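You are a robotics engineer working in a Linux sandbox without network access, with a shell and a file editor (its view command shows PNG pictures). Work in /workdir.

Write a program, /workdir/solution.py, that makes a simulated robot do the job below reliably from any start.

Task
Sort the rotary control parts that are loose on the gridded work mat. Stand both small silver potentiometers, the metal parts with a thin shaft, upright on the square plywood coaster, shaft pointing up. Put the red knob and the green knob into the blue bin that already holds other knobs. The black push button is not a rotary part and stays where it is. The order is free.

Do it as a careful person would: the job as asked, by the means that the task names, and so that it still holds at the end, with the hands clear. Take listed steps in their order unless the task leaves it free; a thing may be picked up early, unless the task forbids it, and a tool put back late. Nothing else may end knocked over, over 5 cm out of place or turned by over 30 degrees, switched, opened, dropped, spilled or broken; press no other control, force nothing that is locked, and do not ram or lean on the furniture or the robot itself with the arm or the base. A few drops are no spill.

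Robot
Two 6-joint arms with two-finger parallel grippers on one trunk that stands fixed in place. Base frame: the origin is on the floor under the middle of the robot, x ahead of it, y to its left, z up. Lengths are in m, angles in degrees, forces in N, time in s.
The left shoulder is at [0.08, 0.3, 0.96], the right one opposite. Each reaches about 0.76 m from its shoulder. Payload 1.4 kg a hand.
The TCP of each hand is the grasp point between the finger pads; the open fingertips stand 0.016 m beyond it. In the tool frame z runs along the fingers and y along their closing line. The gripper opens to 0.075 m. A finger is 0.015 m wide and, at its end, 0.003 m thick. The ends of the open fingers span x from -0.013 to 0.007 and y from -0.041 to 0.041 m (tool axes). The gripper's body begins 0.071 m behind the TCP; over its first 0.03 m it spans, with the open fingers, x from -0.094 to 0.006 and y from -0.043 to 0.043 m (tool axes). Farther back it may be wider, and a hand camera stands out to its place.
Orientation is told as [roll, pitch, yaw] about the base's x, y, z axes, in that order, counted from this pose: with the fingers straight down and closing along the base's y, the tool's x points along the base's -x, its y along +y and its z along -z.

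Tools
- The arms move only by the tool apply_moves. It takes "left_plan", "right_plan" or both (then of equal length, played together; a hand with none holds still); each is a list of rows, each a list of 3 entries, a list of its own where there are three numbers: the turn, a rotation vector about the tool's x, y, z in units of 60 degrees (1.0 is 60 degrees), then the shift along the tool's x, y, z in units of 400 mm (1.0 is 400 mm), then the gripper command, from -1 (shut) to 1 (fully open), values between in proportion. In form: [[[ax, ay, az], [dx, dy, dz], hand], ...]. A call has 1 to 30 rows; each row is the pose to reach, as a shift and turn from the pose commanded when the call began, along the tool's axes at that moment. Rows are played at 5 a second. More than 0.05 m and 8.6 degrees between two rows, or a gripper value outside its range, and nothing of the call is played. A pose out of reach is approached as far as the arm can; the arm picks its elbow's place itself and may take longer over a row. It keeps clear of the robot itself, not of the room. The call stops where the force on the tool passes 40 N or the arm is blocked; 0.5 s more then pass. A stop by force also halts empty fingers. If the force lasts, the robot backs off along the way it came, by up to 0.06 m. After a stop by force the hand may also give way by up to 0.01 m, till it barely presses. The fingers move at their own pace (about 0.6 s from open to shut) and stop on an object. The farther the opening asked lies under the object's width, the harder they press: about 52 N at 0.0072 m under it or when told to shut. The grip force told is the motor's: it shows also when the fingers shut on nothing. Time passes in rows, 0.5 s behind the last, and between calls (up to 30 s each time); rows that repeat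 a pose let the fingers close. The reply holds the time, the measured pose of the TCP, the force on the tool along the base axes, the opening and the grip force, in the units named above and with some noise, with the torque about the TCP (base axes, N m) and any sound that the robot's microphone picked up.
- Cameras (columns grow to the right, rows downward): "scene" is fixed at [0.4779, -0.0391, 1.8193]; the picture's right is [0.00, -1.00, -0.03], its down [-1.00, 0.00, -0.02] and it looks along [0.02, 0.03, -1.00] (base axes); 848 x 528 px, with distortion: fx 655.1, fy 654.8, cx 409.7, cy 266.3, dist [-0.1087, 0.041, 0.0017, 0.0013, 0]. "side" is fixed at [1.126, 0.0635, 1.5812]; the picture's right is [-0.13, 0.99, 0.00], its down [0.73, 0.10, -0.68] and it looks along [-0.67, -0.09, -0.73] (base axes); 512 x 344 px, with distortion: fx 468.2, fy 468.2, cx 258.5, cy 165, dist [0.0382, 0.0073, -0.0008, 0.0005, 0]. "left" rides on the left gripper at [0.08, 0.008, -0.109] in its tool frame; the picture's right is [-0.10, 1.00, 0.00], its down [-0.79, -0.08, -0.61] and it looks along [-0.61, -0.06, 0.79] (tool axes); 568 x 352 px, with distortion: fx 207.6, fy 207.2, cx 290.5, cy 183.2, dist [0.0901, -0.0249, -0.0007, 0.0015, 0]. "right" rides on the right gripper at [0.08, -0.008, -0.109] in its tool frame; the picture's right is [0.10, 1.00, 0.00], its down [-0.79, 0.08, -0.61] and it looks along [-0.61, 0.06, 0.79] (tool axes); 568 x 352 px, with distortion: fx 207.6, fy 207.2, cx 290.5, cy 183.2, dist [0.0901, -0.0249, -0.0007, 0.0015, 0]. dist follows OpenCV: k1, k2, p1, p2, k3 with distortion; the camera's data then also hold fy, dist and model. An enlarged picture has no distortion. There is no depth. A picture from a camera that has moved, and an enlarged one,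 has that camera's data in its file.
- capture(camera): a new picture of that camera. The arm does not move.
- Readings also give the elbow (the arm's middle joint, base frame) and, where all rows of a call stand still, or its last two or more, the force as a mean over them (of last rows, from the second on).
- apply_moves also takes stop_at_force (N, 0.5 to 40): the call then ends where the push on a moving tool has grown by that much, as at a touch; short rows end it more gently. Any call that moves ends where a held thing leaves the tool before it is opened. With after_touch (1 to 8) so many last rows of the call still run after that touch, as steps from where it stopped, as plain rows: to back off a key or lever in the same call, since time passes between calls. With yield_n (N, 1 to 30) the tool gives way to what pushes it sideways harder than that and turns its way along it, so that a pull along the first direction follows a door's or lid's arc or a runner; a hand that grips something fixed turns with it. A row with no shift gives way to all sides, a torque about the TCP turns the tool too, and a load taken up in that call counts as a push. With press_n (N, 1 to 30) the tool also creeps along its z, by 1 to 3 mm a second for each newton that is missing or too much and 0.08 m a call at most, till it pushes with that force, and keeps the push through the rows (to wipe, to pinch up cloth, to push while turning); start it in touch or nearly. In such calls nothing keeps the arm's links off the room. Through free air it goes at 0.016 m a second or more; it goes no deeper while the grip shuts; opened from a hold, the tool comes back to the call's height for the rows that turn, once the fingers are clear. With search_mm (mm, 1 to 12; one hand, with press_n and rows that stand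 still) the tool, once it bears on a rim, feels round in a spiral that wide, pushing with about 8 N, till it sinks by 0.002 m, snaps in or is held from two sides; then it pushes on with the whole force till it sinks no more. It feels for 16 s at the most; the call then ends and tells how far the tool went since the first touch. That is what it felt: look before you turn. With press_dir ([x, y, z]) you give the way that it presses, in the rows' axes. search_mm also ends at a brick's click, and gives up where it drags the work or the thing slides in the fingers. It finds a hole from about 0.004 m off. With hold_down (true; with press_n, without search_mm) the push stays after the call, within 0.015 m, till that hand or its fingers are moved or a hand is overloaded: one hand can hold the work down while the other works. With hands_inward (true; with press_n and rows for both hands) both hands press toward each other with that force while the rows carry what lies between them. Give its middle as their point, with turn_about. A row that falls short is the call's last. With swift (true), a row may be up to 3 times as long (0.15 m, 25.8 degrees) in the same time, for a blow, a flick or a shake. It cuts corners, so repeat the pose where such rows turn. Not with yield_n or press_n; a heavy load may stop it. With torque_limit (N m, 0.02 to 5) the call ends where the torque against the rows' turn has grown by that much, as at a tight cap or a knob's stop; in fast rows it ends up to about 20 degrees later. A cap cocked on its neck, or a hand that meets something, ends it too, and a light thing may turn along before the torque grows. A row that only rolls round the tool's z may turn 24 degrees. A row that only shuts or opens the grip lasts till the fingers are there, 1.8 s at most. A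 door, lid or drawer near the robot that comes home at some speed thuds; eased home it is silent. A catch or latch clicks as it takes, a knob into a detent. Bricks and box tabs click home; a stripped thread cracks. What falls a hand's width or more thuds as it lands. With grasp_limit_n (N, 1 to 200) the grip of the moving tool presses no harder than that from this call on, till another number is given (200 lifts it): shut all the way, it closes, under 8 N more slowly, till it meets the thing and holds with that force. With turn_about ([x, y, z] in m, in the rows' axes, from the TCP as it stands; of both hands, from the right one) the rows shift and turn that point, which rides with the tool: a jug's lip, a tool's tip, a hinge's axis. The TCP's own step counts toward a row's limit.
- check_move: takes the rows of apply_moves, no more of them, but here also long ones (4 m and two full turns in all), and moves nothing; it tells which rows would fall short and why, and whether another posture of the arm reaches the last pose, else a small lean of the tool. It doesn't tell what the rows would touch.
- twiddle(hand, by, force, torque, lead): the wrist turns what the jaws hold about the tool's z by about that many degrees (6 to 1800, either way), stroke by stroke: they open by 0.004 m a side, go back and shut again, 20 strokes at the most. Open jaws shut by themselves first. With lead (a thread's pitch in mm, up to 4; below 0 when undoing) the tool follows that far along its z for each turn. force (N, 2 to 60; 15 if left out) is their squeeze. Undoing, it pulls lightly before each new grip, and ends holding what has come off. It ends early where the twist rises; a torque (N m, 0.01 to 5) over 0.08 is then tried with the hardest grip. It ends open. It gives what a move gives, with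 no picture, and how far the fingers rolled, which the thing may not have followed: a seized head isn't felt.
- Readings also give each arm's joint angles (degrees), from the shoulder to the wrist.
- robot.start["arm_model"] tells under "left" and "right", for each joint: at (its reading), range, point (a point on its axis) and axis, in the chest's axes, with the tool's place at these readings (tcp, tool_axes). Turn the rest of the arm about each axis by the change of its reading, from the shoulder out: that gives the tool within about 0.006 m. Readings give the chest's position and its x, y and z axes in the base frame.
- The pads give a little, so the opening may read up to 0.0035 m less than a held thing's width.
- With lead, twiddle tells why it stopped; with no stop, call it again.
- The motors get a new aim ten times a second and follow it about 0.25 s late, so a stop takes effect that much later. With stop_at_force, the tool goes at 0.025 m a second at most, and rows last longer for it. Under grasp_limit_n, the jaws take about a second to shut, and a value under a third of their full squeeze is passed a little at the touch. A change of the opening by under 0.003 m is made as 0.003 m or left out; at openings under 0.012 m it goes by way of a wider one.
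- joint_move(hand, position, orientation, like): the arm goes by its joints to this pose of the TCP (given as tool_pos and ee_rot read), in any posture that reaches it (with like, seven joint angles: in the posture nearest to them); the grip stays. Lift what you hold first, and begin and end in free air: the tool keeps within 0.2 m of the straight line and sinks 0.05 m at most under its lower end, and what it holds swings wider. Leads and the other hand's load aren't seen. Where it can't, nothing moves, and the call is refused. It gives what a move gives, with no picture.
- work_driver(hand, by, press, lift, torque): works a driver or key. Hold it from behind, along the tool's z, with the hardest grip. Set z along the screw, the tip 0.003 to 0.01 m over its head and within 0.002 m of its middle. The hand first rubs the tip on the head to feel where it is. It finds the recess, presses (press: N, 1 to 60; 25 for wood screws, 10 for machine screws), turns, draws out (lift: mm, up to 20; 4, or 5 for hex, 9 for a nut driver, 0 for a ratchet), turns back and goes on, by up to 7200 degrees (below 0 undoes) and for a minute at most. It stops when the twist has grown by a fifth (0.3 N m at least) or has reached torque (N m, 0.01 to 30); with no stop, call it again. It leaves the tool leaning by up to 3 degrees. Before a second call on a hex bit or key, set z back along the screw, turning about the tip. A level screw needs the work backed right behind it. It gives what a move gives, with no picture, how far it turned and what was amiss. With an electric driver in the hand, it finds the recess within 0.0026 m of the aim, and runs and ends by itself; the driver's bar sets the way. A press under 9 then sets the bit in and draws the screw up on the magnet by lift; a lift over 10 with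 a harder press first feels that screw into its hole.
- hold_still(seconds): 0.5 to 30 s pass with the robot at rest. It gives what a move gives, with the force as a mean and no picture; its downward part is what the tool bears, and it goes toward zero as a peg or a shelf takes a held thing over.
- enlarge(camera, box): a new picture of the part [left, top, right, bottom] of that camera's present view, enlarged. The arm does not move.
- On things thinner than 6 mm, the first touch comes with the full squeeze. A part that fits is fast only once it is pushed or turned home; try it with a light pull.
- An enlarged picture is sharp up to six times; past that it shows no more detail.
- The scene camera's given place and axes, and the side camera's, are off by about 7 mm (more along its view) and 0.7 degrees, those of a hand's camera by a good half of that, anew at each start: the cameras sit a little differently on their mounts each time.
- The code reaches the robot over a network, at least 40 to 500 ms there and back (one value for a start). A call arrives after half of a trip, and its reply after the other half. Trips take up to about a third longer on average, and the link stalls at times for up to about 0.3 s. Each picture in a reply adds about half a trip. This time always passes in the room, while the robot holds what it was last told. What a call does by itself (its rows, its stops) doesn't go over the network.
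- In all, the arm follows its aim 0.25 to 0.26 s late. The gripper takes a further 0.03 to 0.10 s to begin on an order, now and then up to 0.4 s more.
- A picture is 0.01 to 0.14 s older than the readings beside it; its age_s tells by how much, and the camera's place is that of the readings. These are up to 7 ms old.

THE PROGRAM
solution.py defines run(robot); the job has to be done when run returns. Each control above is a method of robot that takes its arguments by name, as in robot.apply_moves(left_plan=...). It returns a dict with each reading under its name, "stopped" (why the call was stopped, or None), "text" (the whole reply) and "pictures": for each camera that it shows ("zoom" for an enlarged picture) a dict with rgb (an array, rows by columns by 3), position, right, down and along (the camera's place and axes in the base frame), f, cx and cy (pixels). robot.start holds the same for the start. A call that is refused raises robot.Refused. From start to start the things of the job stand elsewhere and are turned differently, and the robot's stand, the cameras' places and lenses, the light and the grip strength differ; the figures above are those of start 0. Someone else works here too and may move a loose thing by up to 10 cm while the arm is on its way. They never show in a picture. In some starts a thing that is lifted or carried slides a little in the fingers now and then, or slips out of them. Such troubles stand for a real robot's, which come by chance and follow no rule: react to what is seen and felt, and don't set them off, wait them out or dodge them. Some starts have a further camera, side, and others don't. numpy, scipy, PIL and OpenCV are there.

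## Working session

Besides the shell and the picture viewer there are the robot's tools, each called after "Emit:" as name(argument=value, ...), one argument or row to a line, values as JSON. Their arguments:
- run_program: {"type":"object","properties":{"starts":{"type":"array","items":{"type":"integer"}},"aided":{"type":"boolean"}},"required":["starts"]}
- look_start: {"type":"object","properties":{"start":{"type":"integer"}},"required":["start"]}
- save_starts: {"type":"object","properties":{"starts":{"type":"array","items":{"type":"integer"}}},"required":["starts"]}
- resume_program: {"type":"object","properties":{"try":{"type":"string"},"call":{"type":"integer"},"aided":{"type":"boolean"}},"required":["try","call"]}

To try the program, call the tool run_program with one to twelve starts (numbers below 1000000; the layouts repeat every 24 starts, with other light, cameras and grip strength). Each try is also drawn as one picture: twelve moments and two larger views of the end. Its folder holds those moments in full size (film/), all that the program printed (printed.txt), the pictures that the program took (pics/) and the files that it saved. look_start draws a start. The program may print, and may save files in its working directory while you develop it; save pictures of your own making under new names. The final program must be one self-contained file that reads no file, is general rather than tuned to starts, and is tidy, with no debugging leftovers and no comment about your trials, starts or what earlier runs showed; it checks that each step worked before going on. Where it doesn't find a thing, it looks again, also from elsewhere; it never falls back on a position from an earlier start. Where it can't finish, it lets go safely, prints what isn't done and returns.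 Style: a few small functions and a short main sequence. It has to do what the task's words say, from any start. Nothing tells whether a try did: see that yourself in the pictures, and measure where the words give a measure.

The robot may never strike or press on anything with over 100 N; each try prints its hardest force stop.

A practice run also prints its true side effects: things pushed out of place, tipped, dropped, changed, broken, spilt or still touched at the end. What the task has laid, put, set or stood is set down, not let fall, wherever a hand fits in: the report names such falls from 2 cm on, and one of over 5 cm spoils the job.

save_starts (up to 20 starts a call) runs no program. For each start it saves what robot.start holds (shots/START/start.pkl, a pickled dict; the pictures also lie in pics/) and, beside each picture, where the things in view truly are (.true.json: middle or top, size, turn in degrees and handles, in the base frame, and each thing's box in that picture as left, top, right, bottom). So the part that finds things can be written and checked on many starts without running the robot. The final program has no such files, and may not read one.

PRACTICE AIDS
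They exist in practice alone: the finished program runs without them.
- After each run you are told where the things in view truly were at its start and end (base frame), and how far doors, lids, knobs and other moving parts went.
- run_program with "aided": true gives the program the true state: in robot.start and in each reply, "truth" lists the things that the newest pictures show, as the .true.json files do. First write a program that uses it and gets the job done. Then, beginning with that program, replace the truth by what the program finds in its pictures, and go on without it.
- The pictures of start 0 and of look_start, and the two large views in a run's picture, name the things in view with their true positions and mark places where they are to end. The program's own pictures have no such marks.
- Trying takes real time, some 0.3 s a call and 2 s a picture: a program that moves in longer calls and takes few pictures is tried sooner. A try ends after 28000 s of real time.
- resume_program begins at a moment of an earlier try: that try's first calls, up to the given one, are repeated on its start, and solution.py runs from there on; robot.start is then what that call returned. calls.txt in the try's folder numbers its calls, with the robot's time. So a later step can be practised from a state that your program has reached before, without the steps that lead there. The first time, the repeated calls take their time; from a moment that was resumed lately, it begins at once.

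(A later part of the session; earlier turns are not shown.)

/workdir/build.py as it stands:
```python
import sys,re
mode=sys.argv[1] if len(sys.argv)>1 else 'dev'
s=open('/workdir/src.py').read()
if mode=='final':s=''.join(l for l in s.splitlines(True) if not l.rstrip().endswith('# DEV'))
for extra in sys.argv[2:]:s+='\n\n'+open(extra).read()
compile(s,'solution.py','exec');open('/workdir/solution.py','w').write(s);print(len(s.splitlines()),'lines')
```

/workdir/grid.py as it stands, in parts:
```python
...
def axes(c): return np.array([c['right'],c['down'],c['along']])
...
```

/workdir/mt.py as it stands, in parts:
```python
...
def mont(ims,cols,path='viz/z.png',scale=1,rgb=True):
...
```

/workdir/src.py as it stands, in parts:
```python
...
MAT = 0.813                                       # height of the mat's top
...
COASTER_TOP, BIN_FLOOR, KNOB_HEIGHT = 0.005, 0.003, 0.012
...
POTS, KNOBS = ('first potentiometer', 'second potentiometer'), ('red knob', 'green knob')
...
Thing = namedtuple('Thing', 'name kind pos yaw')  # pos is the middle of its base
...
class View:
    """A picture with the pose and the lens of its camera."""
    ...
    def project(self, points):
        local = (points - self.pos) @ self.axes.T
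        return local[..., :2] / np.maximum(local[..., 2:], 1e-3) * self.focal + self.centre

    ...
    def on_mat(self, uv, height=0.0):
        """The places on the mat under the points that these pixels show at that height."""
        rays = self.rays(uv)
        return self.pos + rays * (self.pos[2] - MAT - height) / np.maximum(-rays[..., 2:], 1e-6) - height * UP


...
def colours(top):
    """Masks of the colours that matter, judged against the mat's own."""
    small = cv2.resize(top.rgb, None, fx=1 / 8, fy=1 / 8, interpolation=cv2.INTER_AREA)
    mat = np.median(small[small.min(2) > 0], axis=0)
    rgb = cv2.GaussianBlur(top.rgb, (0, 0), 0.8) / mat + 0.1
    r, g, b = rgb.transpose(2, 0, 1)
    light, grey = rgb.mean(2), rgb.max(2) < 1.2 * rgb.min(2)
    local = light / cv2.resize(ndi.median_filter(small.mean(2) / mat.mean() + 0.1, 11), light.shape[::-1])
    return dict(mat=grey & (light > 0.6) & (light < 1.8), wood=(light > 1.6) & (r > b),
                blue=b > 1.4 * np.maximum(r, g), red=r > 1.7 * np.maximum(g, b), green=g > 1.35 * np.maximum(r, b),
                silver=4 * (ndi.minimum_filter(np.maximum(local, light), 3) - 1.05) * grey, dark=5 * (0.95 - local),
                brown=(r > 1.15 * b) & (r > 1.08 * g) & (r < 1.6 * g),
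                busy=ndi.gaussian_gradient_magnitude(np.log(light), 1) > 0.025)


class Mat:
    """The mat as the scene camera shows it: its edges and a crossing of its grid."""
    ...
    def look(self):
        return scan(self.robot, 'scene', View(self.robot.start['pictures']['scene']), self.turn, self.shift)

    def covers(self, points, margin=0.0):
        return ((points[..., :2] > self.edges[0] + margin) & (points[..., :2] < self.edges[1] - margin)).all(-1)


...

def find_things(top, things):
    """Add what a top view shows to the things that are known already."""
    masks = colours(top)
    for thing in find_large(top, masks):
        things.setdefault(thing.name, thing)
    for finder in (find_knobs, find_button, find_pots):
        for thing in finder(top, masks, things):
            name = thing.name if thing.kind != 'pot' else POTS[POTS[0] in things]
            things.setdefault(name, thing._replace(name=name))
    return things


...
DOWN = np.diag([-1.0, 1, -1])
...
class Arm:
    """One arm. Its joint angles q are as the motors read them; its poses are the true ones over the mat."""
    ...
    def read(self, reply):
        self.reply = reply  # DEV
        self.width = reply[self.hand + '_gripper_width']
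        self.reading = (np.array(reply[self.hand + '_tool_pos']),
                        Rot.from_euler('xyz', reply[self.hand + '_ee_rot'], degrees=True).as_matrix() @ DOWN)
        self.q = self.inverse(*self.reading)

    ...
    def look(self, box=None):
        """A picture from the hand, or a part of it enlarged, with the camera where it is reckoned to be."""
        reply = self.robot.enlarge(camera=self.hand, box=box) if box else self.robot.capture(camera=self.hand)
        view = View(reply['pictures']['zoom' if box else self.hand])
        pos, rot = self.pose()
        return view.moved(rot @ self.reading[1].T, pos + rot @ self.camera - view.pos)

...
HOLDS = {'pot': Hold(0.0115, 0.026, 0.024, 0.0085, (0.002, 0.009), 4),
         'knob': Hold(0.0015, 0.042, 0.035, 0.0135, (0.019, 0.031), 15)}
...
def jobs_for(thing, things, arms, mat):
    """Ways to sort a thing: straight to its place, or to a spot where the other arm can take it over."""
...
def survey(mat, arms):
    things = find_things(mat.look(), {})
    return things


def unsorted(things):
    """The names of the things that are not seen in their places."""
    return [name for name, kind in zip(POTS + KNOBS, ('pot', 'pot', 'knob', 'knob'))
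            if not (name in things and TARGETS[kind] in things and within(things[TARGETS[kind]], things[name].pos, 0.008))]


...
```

```bash
cd /workdir && cat t5.py && cat mt.py
```

```text
import src,pickle,time,sys
from src import *
L=pickle.load(open('layouts.pkl','rb'))
src.LOG=lambda *a:OUT.append(' '.join(str(np.round(x,3) if isinstance(x,(float,np.ndarray)) else x) for x in a))
class Rb:
    def joint_move(s,**k):return s.start
for st,(top,ph,tr,dp) in pickle.load(open('viz/tops.pkl','rb')).items():
    OUT=[];t=time.time()
    v=View(dict(rgb=top.rgb,position=top.pos,right=top.axes[0],down=top.axes[1],along=top.axes[2],f=top.focal[0],cx=top.centre[0],cy=top.centre[1]))
    T=find_things(v,{});l=L[st%24];true=l['pots']+l['knobs']+[l['bin'],l['co'],l['btn']]
    print(st,len(T),[round(min(np.linalg.norm(t.pos[:2]+dp-x) for x in true)*1e3,1) for t in T.values()],round(time.time()-t,1),[tuple(map(float,x)) for x in __import__('re').findall(r'([\d.]+), ([\d.]+)\)',OUT[-1])])
    D=pickle.load(open(f'runs/008_start{st}/log.pkl','rb'));OUT=[]
    m=Mat.__new__(Mat);m.crossing=-ph;m.edges=np.array([l['bin']+[.08-.305,.245-.58],l['bin']+[.38,.82]])-dp
    for h in('left','right'):
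        r=Rb();r.start=pickle.load(open('shots/0/start.pkl','rb'));a=Arm(r,h);x=D[h][1];a.reading=x['read'];a.q=a.inverse(*a.reading)
        r.capture=lambda camera:dict(pictures={h:x['pic']})
        try:a.locate(m,list(T.values()))
        except Trouble as e:OUT.append(str(e))
    print('     ',' |'.join(o.strip()[:46] for o in OUT if 'locate' not in o))
import numpy as np, cv2
def mont(ims,cols,path='viz/z.png',scale=1,rgb=True):
    h=max(i.shape[0] for i in ims);w=max(i.shape[1] for i in ims);rows=-(-len(ims)//cols)
    M=np.zeros((rows*h,cols*w,3),np.uint8)
    for k,i in enumerate(ims):
        if i.ndim==2:i=np.dstack([i]*3)
        M[k//cols*h:k//cols*h+i.shape[0],k%cols*w:k%cols*w+i.shape[1]]=np.clip(i,0,255)
    if scale!=1:M=cv2.resize(M,None,fx=scale,fy=scale,interpolation=cv2.INTER_AREA if scale<1 else cv2.INTER_CUBIC)
    cv2.imwrite(path,M[:,:,::-1] if rgb else M)
```

```bash
cd /workdir && cat > t6.py <<'E'
import src,pickle,time,sys
from src import *
from mt import mont
L=pickle.load(open('layouts.pkl','rb'))
OUT=[]
src.LOG=lambda *a:OUT.append(a)
ims=[]
for st,(top,ph,tr,dp) in pickle.load(open('viz/tops.pkl','rb')).items():
    OUT.clear()
    v=View(dict(rgb=top.rgb,position=top.pos,right=top.axes[0],down=top.axes[1],along=top.axes[2],f=top.focal[0],cx=top.centre[0],cy=top.centre[1]))
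    T=find_things(v,{});l=L[st%24]
    for c in OUT[-1][1]:
        p=np.array(c[:3]);real=min(np.linalg.norm(p[:2]+dp-x) for x in l['pots'])<.004
        if real or c[3]>.5:
            u,w=v.project(p).astype(int)
            im=np.pad(v.rgb,((45,45),(45,45),(0,0)))[w:w+90,u:u+90].copy()
            im=cv2.resize(im,None,fx=1.6,fy=1.6)
            cv2.putText(im,f'{st} {c[3]} {c[4]}',(2,12),0,.45,(0,255,0) if real else (255,0,0),1)
            ims.append(im)
mont(ims,8)
E
python t6.py
```

```text
(no output)
```

View /workdir/viz/z.png

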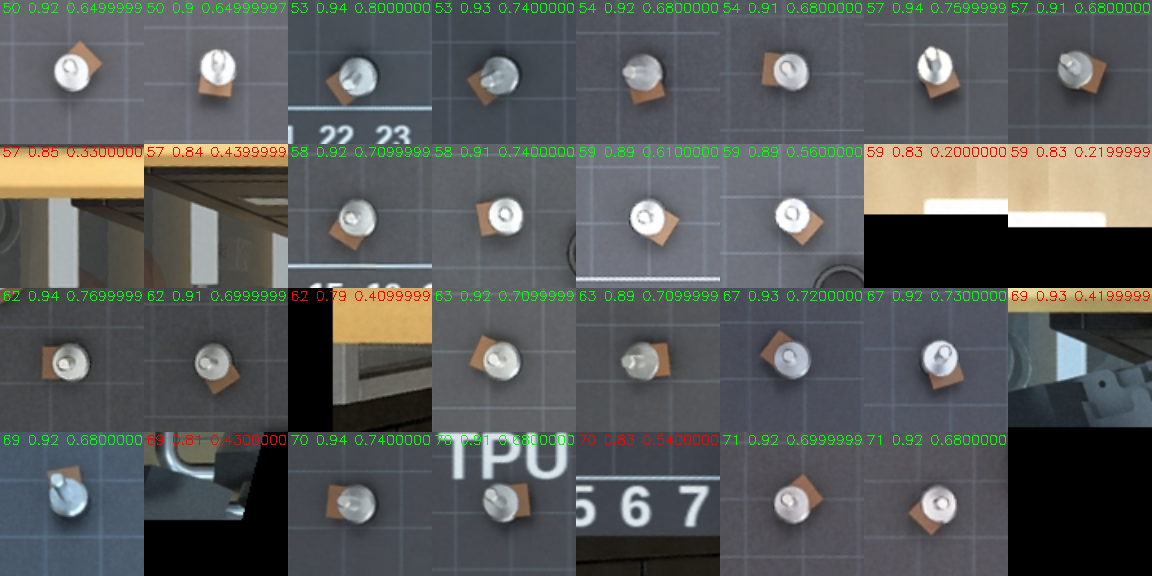

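```bash
cd /workdir && python -c "
import pickle,vis,numpy as np
from mt import mont
T=pickle.load(open('viz/tops.pkl','rb'));L=pickle.load(open('layouts.pkl','rb'))
print(L[69%24])
mont([T[69][0].rgb,T[70][0].rgb],1,scale=.6)"
```

```text
{'pots': [array([0.697, 0.135]), array([0.688, 0.339])], 'knobs': [array([ 0.589, -0.153]), array([0.649, 0.07 ])], 'inb': [array([ 0.634, -0.09 ]), array([ 0.634, -0.052]), array([ 0.67 , -0.088]), array([ 0.67 , -0.052]), array([ 0.634, -0.015]), array([ 0.67 , -0.015])], 'bin': array([ 0.705, -0.056]), 'btn': array([0.555, 0.124]), 'co': array([0.722, 0.241]), 'coyaw': -67.0}
```

View /workdir/viz/z.png

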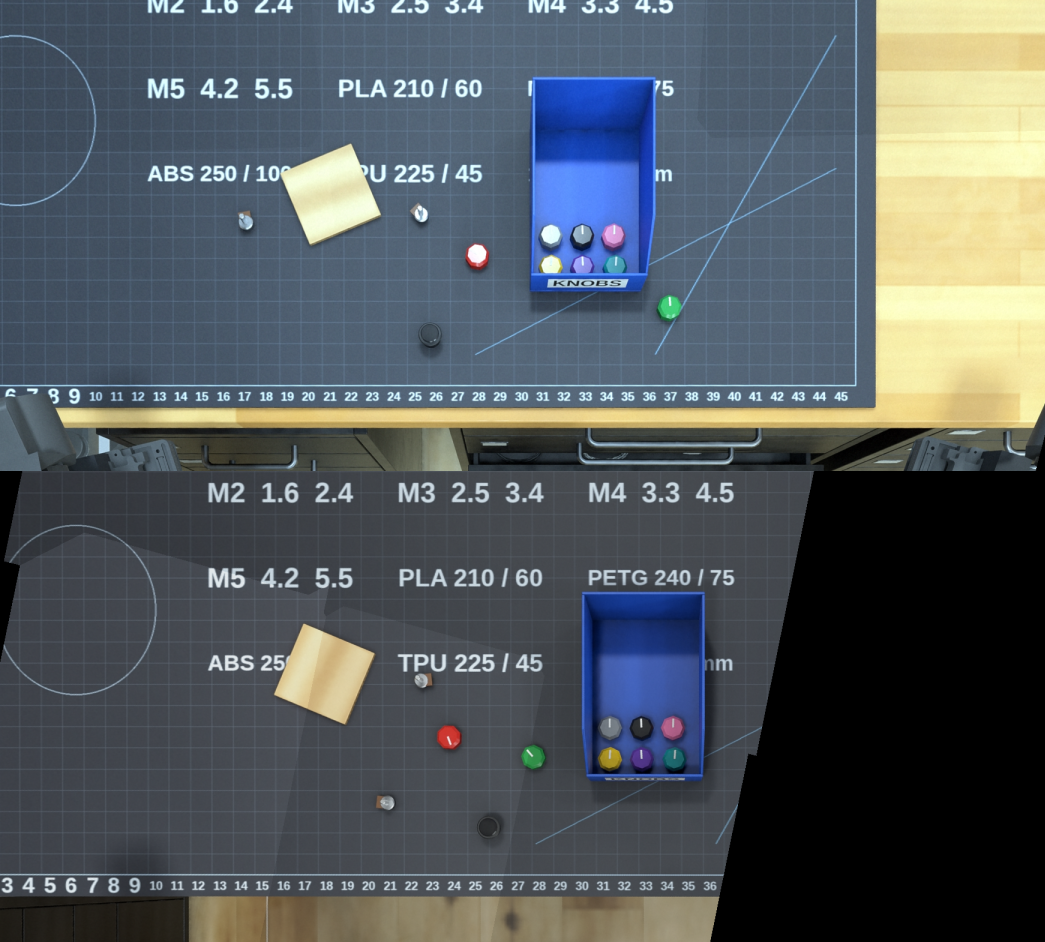

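```bash
cd /workdir && cat > t6b.py <<'E'
import src,pickle,time,sys
from src import *
from mt import mont
L=pickle.load(open('layouts.pkl','rb'))
top,ph,tr,dp=pickle.load(open('viz/tops.pkl','rb'))[69]
v=View(dict(rgb=top.rgb,position=top.pos,right=top.axes[0],down=top.axes[1],along=top.axes[2],f=top.focal[0],cx=top.centre[0],cy=top.centre[1]))
m=colours(v);l=L[69%24];ims=[]
for p in l['pots']+l['knobs']:
    u,w=v.project(np.r_[p-dp,MAT+.007]).astype(int)
    for a in (v.rgb,np.clip(m['silver'],0,1)*255,m['brown']*255,m['red']*255.+m['green']*255.):
        ims.append(cv2.resize(np.float32(a[w-40:w+40,u-40:u+40]),None,fx=2.5,fy=2.5))
mont(ims,4)
E
python t6b.py
```

```text
(no output)
```

View /workdir/viz/z.png

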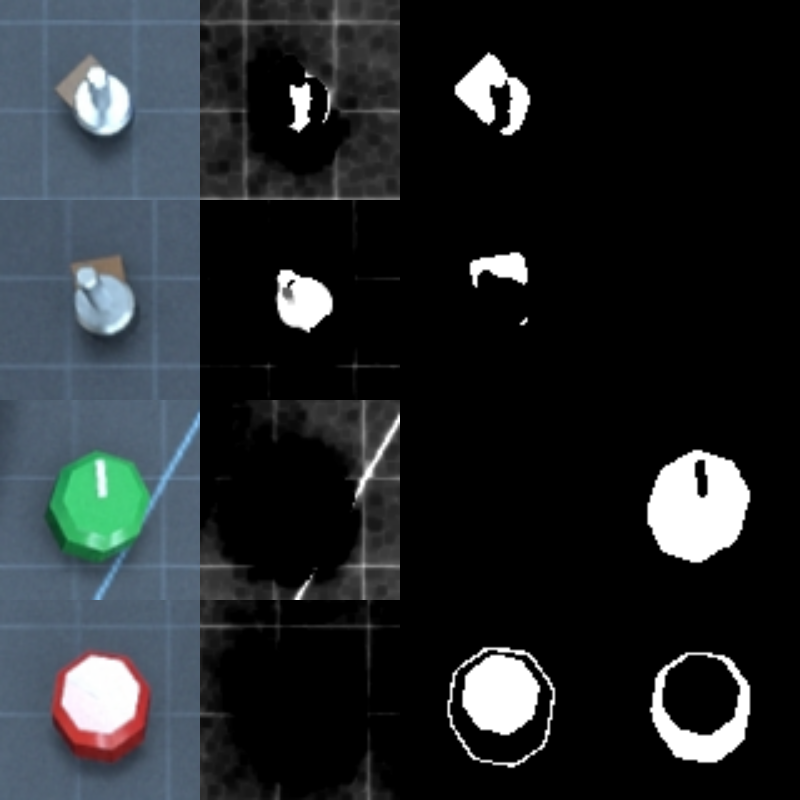

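```bash
cd /workdir && python - <<'E'
s=open('src.py').read()
s=s.replace("""    light, grey = rgb.mean(2), rgb.max(2) < 1.2 * rgb.min(2)
""","""    glare = ndi.maximum_filter(top.rgb.min(2) > 215, 3)
    light, grey = rgb.mean(2), (rgb.max(2) < 1.2 * rgb.min(2)) | glare
""")
s=s.replace("brown=(r > 1.15 * b) & (r > 1.08 * g) & (r < 1.6 * g),","brown=(r > 1.15 * b) & (r > 1.08 * g) & (r < 1.6 * g) & ~glare,")
s=s.replace("""def find_things(top, things):
    \"\"\"Add what a top view shows to the things that are known already.\"\"\"
    masks = colours(top)
""","""def find_things(top, mat, things):
    \"\"\"Add what a top view shows to the things that are known already.\"\"\"
    masks = colours(top)
    for colour in ('silver', 'brown', 'dark'):
        masks[colour] = masks[colour] * mat.covers(top.on_mat(np.dstack(np.indices(top.rgb.shape[:2])[::-1])), -0.01)
""")
s=s.replace("things = find_things(mat.look(), {})","things = find_things(mat.look(), mat, {})")
open('src.py','w').write(s)
s=open('t5.py').read()
s=s.replace("T=find_things(v,{});l=L[st%24];","l=L[st%24];m=Mat.__new__(Mat);m.crossing=-ph;m.edges=np.array([l['bin']+[.08-.305,.245-.58],l['bin']+[.38,.82]])-dp;T=find_things(v,m,{});")
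s=s[:s.index("    D=pickle")]
open('t5.py','w').write(s)
E
python t5.py
cat > t7.py <<'E'
# offline planner test on true layouts
import src,pickle,time,sys
from src import *
L=pickle.load(open('layouts.pkl','rb'))
OUT=[];src.LOG=lambda *a:OUT.append(a)
class Rb:
    start=pickle.load(open('shots/0/start.pkl','rb'))
    def joint_move(s,**k):return s.start
def world(i):
    l=L[i];P=lambda p:np.r_[p,MAT]
    T={POTS[0]:Thing(POTS[0],'pot',P(l['pots'][0]),0),POTS[1]:Thing(POTS[1],'pot',P(l['pots'][1]),0),KNOBS[0]:Thing(KNOBS[0],'knob',P(l['knobs'][0]),0),KNOBS[1]:Thing(KNOBS[1],'knob',P(l['knobs'][1]),0),
       'bin':Thing('bin','bin',P(l['bin']),0),'coaster':Thing('coaster','coaster',P(l['co']),l['coyaw']),'button':Thing('button','button',P(l['btn']),0)}
    m=Mat.__new__(Mat);m.edges=np.array([l['bin']+[.08-.305,.245-.58],l['bin']+[.38,.82]])
    return T,m
def yt(rot):
    a=Rot.from_matrix(rot@DOWN).as_euler('ZYX',degrees=True);return int(round(a[0])),int(round(-a[1]))
if __name__=='__main__':
  for i in map(int,sys.argv[1:]) if sys.argv[1:] else range(24):
    T,m=world(i);arms=[Arm(Rb(),h) for h in('left','right')];t=time.time();out=[]
    for _ in range(8):
        jobs=[j for n in unsorted(T) for j in jobs_for(T[n],T,arms,m)]
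        if not jobs:break
        j=min(jobs,key=lambda j:j.cost);h=HOLDS[j.thing.kind]
        p=j.place[0]+j.place[1]@[.001,0,.01]
        if j.target is None:p[2]=MAT
        elif j.target.kind=='coaster':p[2]=MAT+COASTER_TOP
        else:
            sl=np.radians(yt(j.place[1])[1]);dz=p[2]-h.low-.006*(np.cos(sl)+np.sin(sl))-MAT-BIN_FLOOR;p[2]=MAT+BIN_FLOOR
        out.append(f"{j.arm.hand[0]}{j.thing.kind[0]}{'' if j.target else '>'} {j.cost:.0f} t{yt(j.pick[1])[1]}/{yt(j.place[1])[1]}"+(f" dz{dz*1e3:.0f} x{(p-T['bin'].pos)[0]*1e3:.0f}" if j.target and j.target.kind=='bin' else ''))
        T[j.thing.name]=j.thing._replace(pos=p)
    print(i,round(time.time()-t),' | '.join(out),'LEFT' if unsorted(T) else '',*unsorted(T),flush=True)
E
timeout 560 python t7.py
```

```text
50 7 [1.4, 0.2, 0.7, 0.4, 0.2, 0.4, 0.2] 2.7 [(0.95, 0.65), (0.92, 0.65), (0.36, 0.48), (0.33, 0.38), (0.31, 0.62)]
53 7 [1.0, 0.2, 0.8, 1.2, 0.3, 0.9, 0.8] 2.4 [(0.94, 0.8), (0.93, 0.74), (0.35, 0.53), (0.33, 0.49), (0.32, 0.67)]
54 7 [0.8, 0.7, 0.6, 0.6, 0.4, 0.3, 1.4] 2.4 [(0.93, 0.68), (0.92, 0.68), (0.37, 0.51), (0.35, 0.5), (0.34, 0.54)]
57 7 [0.5, 0.3, 0.7, 1.0, 0.2, 0.3, 0.7] 2.2 [(0.95, 0.76), (0.91, 0.68), (0.35, 0.5), (0.33, 0.6), (0.31, 0.49)]
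58 7 [1.0, 0.3, 0.5, 0.6, 0.4, 0.4, 1.5] 2.3 [(0.94, 0.74), (0.92, 0.71), (0.34, 0.7), (0.34, 0.53), (0.33, 0.53)]
59 7 [1.0, 0.2, 0.4, 0.7, 0.4, 0.6, 0.1] 2.4 [(0.92, 0.61), (0.92, 0.57), (0.31, 0.46)]
62 7 [0.7, 0.2, 0.5, 0.3, 0.4, 1.2, 1.2] 2.3 [(0.94, 0.77), (0.91, 0.7), (0.33, 0.55)]
63 7 [1.1, 0.3, 0.7, 0.9, 0.4, 0.4, 1.2] 2.4 [(0.94, 0.71), (0.89, 0.71), (0.39, 0.48), (0.35, 0.48), (0.35, 0.46)]
67 7 [1.3, 0.2, 0.6, 0.3, 0.5, 0.3, 0.8] 2.4 [(0.93, 0.73), (0.93, 0.72), (0.35, 0.36), (0.34, 0.53), (0.31, 0.67)]
69 7 [1.3, 0.3, 0.1, 0.6, 0.6, 0.2, 1.2] 2.5 [(0.95, 0.72), (0.94, 0.68), (0.36, 0.49), (0.31, 0.61), (0.3, 0.6)]
70 7 [0.2, 0.2, 0.7, 0.8, 0.5, 0.5, 0.1] 2.4 [(0.94, 0.74), (0.91, 0.68), (0.37, 0.47), (0.83, 0.54), (0.33, 0.51)]
71 7 [0.9, 0.3, 0.3, 0.6, 0.4, 0.6, 0.1] 2.4 [(0.94, 0.68), (0.92, 0.7), (0.33, 0.71)]
0 21 lp 2 t34/34 | rk 3 t42/44 dz7 x-3 | rk 3 t44/50 dz1 x35 | lp 3 t34/34 
1 17 lp 2 t44/44 | lp 2 t48/48 | rk 3 t42/44 dz7 x-3 | rk 9 t52/52 dz7 x35 
2 94 lp 4 t54/56 | lp 6 t54/56 | lk> 9 t38/38 | lk> 9 t34/34 | lk> 9 t32/32 | lk> 9 t32/32 | lk> 9 t32/32 | lk> 9 t32/32 LEFT red knob green knob
3 18 lp 2 t38/38 | lp 2 t48/48 | rk 3 t40/42 dz7 x-3 | rk 3 t46/50 dz1 x35 
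4 14 lp 2 t48/48 | lp 2 t46/46 | rk 3 t44/46 dz7 x-3 | rk 4 t48/54 dz8 x35 
5 123 lp 2 t40/40 | lp 2 t46/46 | rk> 9 t38/38 | rk> 9 t34/34 | rk> 9 t32/32 | rk> 9 t32/32 | rk> 9 t32/32 | rk> 9 t32/32 LEFT red knob green knob
6 28 lp 1 t28/28 | lp 2 t34/34 | rk 3 t42/44 dz7 x-3 | rk 3 t46/50 dz1 x35 
7 12 lp 2 t48/48 | lp 3 t50/50 | rk 4 t44/50 dz8 x-3 | rk 8 t52/58 dz15 x35 
8 15 lp 2 t46/46 | lp 3 t52/52 | rk 3 t44/46 dz7 x-3 | rk 6 t52/54 dz7 x35 
9 50 lp 2 t38/38 | lp 2 t50/50 | lk 17 t48/62 dz29 x-34 | rk> 33 t48/44 | lk 27 t48/62 dz29 x-34 
10 33 lp 2 t44/44 | lp 3 t52/52 | rk 5 t48/56 dz9 x10 | lk 17 t52/60 dz22 x-34 
11 14 lp 2 t48/48 | rk 3 t40/42 dz7 x-3 | rk 2 t44/50 dz1 x35 | rp 4 t54/56 
12 16 lp 2 t46/46 | lp 2 t48/48 | rk 3 t42/44 dz7 x-3 | rk 3 t46/52 dz8 x35 
13 14 lp 2 t48/48 | lp 3 t52/54 | rk 3 t46/48 dz7 x-3 | rk 5 t48/56 dz9 x35 
14 9 lp 3 t50/50 | lp 3 t54/56 | rk 7 t48/58 dz16 x-3 | rk 7 t48/58 dz16 x-3 
Still running in the background as job /tmp/bash_jobs.1000/f8d312203f0b (pid 2934).
```

```bash
cd /workdir && sleep 100; cat /tmp/bash_jobs.1000/f8d312203f0b/stdout | tail -12; python build.py dev
```

```text
3 18 lp 2 t38/38 | lp 2 t48/48 | rk 3 t40/42 dz7 x-3 | rk 3 t46/50 dz1 x35 
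4 14 lp 2 t48/48 | lp 2 t46/46 | rk 3 t44/46 dz7 x-3 | rk 4 t48/54 dz8 x35 
5 123 lp 2 t40/40 | lp 2 t46/46 | rk> 9 t38/38 | rk> 9 t34/34 | rk> 9 t32/32 | rk> 9 t32/32 | rk> 9 t32/32 | rk> 9 t32/32 LEFT red knob green knob
6 28 lp 1 t28/28 | lp 2 t34/34 | rk 3 t42/44 dz7 x-3 | rk 3 t46/50 dz1 x35 
7 12 lp 2 t48/48 | lp 3 t50/50 | rk 4 t44/50 dz8 x-3 | rk 8 t52/58 dz15 x35 
8 15 lp 2 t46/46 | lp 3 t52/52 | rk 3 t44/46 dz7 x-3 | rk 6 t52/54 dz7 x35 
9 50 lp 2 t38/38 | lp 2 t50/50 | lk 17 t48/62 dz29 x-34 | rk> 33 t48/44 | lk 27 t48/62 dz29 x-34 
10 33 lp 2 t44/44 | lp 3 t52/52 | rk 5 t48/56 dz9 x10 | lk 17 t52/60 dz22 x-34 
11 14 lp 2 t48/48 | rk 3 t40/42 dz7 x-3 | rk 2 t44/50 dz1 x35 | rp 4 t54/56 
12 16 lp 2 t46/46 | lp 2 t48/48 | rk 3 t42/44 dz7 x-3 | rk 3 t46/52 dz8 x35 
13 14 lp 2 t48/48 | lp 3 t52/54 | rk 3 t46/48 dz7 x-3 | rk 5 t48/56 dz9 x35 
14 9 lp 3 t50/50 | lp 3 t54/56 | rk 7 t48/58 dz16 x-3 | rk 7 t48/58 dz16 x-3 
841 lines
```

Emit:
run_program(
  starts=[0],
)

```text
start 0: the program ran to its end; ended at 296 s after 128 calls; force stops 0; side effects: none; picture: runs/014_start0/film.png
truly, at the start (base frame, m): potentiometer middle [0.555, 0.0, 0.824], turned -115.0 degrees; plywood coaster middle [0.62, 0.239, 0.815], turned -132.0 degrees; potentiometer middle [0.602, 0.151, 0.824], turned 122.0 degrees; molded knob middle [0.553, -0.275, 0.819], turned -22.0 degrees; bin for knobs top [0.705, -0.221, 0.816], turned -90.0 degrees; molded knob middle [0.533, -0.174, 0.819], turned -163.0 degrees; molded knob middle [0.634, -0.255, 0.822], turned -94.0 degrees; molded knob middle [0.634, -0.217, 0.822], turned -87.0 degrees; molded knob middle [0.634, -0.18, 0.822], turned -94.0 degrees; molded knob middle [0.67, -0.253, 0.822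], turned -91.0 degrees; molded knob middle [0.67, -0.217, 0.822], turned -88.0 degrees; molded knob middle [0.67, -0.18, 0.822], turned -90.0 degrees; arcade button middle [0.555, -0.041, 0.823], turned -90.0 degrees; bin for knobs middle [0.705, -0.221, 0.858], turned -90.0 degrees; middle cabinet first drawer middle [0.697, 0.4, 0.595], slid to 0.0 (shut 0.0, open 0.383)
truly, at the end (base frame, m): potentiometer middle [0.588, 0.237, 0.829], turned -75.0 degrees; plywood coaster middle [0.62, 0.239, 0.815], turned -132.0 degrees; potentiometer middle [0.632, 0.239, 0.829], turned 129.0 degrees; molded knob middle [0.737, -0.218, 0.822], turned -23.0 degrees; bin for knobs top [0.705, -0.221, 0.816], turned -90.0 degrees; molded knob middle [0.698, -0.22, 0.822], turned -174.0 degrees; molded knob middle [0.634, -0.255, 0.822], turned -94.0 degrees; molded knob middle [0.634, -0.217, 0.822], turned -87.0 degrees; molded knob middle [0.634, -0.18, 0.822], turned -94.0 degrees; molded knob middle [0.67, -0.253, 0.822], turned -91.0 degrees; molded knob middle [0.67, -0.217, 0.822], turned -88.0 degrees; molded knob middle [0.67, -0.18, 0.822], turned -90.0 degrees; arcade button middle [0.555, -0.041, 0.823], turned -90.0 degrees; bin for knobs middle [0.705, -0.221, 0.858], turned -90.0 degrees
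truly, parts that move: middle cabinet first drawer slides from 0 (shut) to 383 (open) mm: 0 at the start, 0 to 0 on the way, 0 at the end; wide cabinet first drawer slides from 0 (shut) to 317 (open) mm: 0 at the start, 0 to 0 on the way, 0 at the end; middle cabinet second drawer slides from 0 (shut) to 383 (open) mm: 0 at the start, 0 to 0 on the way, 0 at the end
1  0.8 -0.6] bend 67 F [-4.6, 2.0, -0.4] w 0.0268 t 248.9
    move 12 to [0.5421 0.0071 0.8716] err [ 0.9 -0.3  0.9] bend 43 F [-6.3, 4.2, -1.0] w 0.0268 t 252.1
    grid [814 653] 1.0 turn [ 0.18 -0.04  0.22] h 0.1026
    locate: camera [ 3.2  4.8 -0.6] tcp [ 3.7  5.2 -0.9] dq [ 0.3 -0.4  0.4 -0.6 -0.5  1.7] [-6.3 -2.1 -3.2]
    confirm first potentiometer 0.79 [ 0.5 -1.   0. ]
    move 8 to [ 0.5486 -0.0033  0.8423] err [-2.4  1.8 -3.3] bend 43 F [-5.3, 4.0, 0.1] w 0.0268 t 255.2
    move 4 to [0.5453 0.0015 0.8556] err [0.7 1.1 0.9] bend 44 F [-1.8, 0.1, -0.8] w 0.0268 t 256.9
    move 5 to [ 0.5495 -0.0042  0.8436] err [-0.7 -0.   0.6] bend 42 F [-7.5, 4.3, 0.3] w 0.0268 t 258.8
    move 5 to [0.5453 0.0015 0.8556] err [ 1.2 -0.   0. ] bend 44 F [7.8, -3.6, -0.2] w 0.0268 t 260.6
    move 5 to [ 0.5492 -0.0038  0.8423] err [-0.4 -0.2 -0.1] bend 43 F [-5.9, 3.9, -0.1] w 0.0268 t 262.5
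    grip 0 w 0.0044 30.5 at [ 0.5514 -0.0051  0.842 ] F [0.1, -0.4, 0.7]
    move 8 to [0.5421 0.0071 0.8716] err [ 0.5 -0.8  1.2] bend 45 F [6.0, -3.5, -0.5] w 0.0044 t 267.8
    route cost 0.8216 via [0.5426 0.0062 0.8727] [0.5707 0.2305 0.8766]
    move 28 to [0.5707 0.2305 0.8766] err [-0.9 -0.5  0.2] bend 71 F [10.4, -1.2, 0.2] w 0.0044 t 274.6
    grid [1169 1390] 1.0 turn [-0.29 -0.18 -0.39] h 0.108
    locate: camera [-2.7 -4.3 -0.1] tcp [-2.7 -5.4  0.4] dq [-0.1 -0.7  0.7 -0.8 -0.7  1.8] [-8.1 -4.  -3.8]
    confirm coaster 0.8 [ 2.7 -2.   0. ]
    move 6 to [0.5786 0.2296 0.859 ] err [-1.   1.3 -0.9] bend 69 F [-4.1, 0.1, 0.5] w 0.0044 t 277.3
    move 4 to [0.5835 0.2286 0.8462] err [-1.1 -0.8 -1. ] bend 68 F [-4.8, 0.4, 0.6] w 0.0044 t 278.9
    set down [-0.3 -1.5 -1.3]
    grip 0.024 w 0.0244 0.0 at [0.5822 0.2284 0.8457] F [0.0, -0.2, 0.0]
    move 7 to [0.5707 0.2305 0.8766] err [-0.3  1.2 -0.6] bend 70 F [3.4, -1.2, -0.9] w 0.0244 t 284.1
    route cost 0.3649 via [0.5704 0.2317 0.876 ] [0.3  0.38 0.94]
    move 35 to [0.3  0.38 0.94] err [-0.2 -0.1  2.2] bend 99 F [4.3, -0.4, -0.5] w 0.0244 t 293.2
   bin [ 0.6999 -0.2283  0.813 ] 0 0.8 0.73
   coaster [0.616  0.2305 0.813 ] -41 0.97 0.95
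   red [ 0.6937 -0.2275  0.816 ] 0.95 0.92
   green [ 0.7331 -0.2258  0.816 ] 0.93 0.83
   button [(array([ 0.5512, -0.0486,  0.813 ]), 0.67), (array([0.4814, 0.5762, 0.813 ]), 0.34)]
   pots [(0.8361, 0.2098, 0.813, 0.34, 0.51), (0.9146, -0.1962, 0.813, 0.3, 0.34), (0.6279, 0.23, 0.818, 0.99, 0.57), (0.5842, 0.229, 0.818, 0.99, 0.6)]
All four parts are in their places.
```

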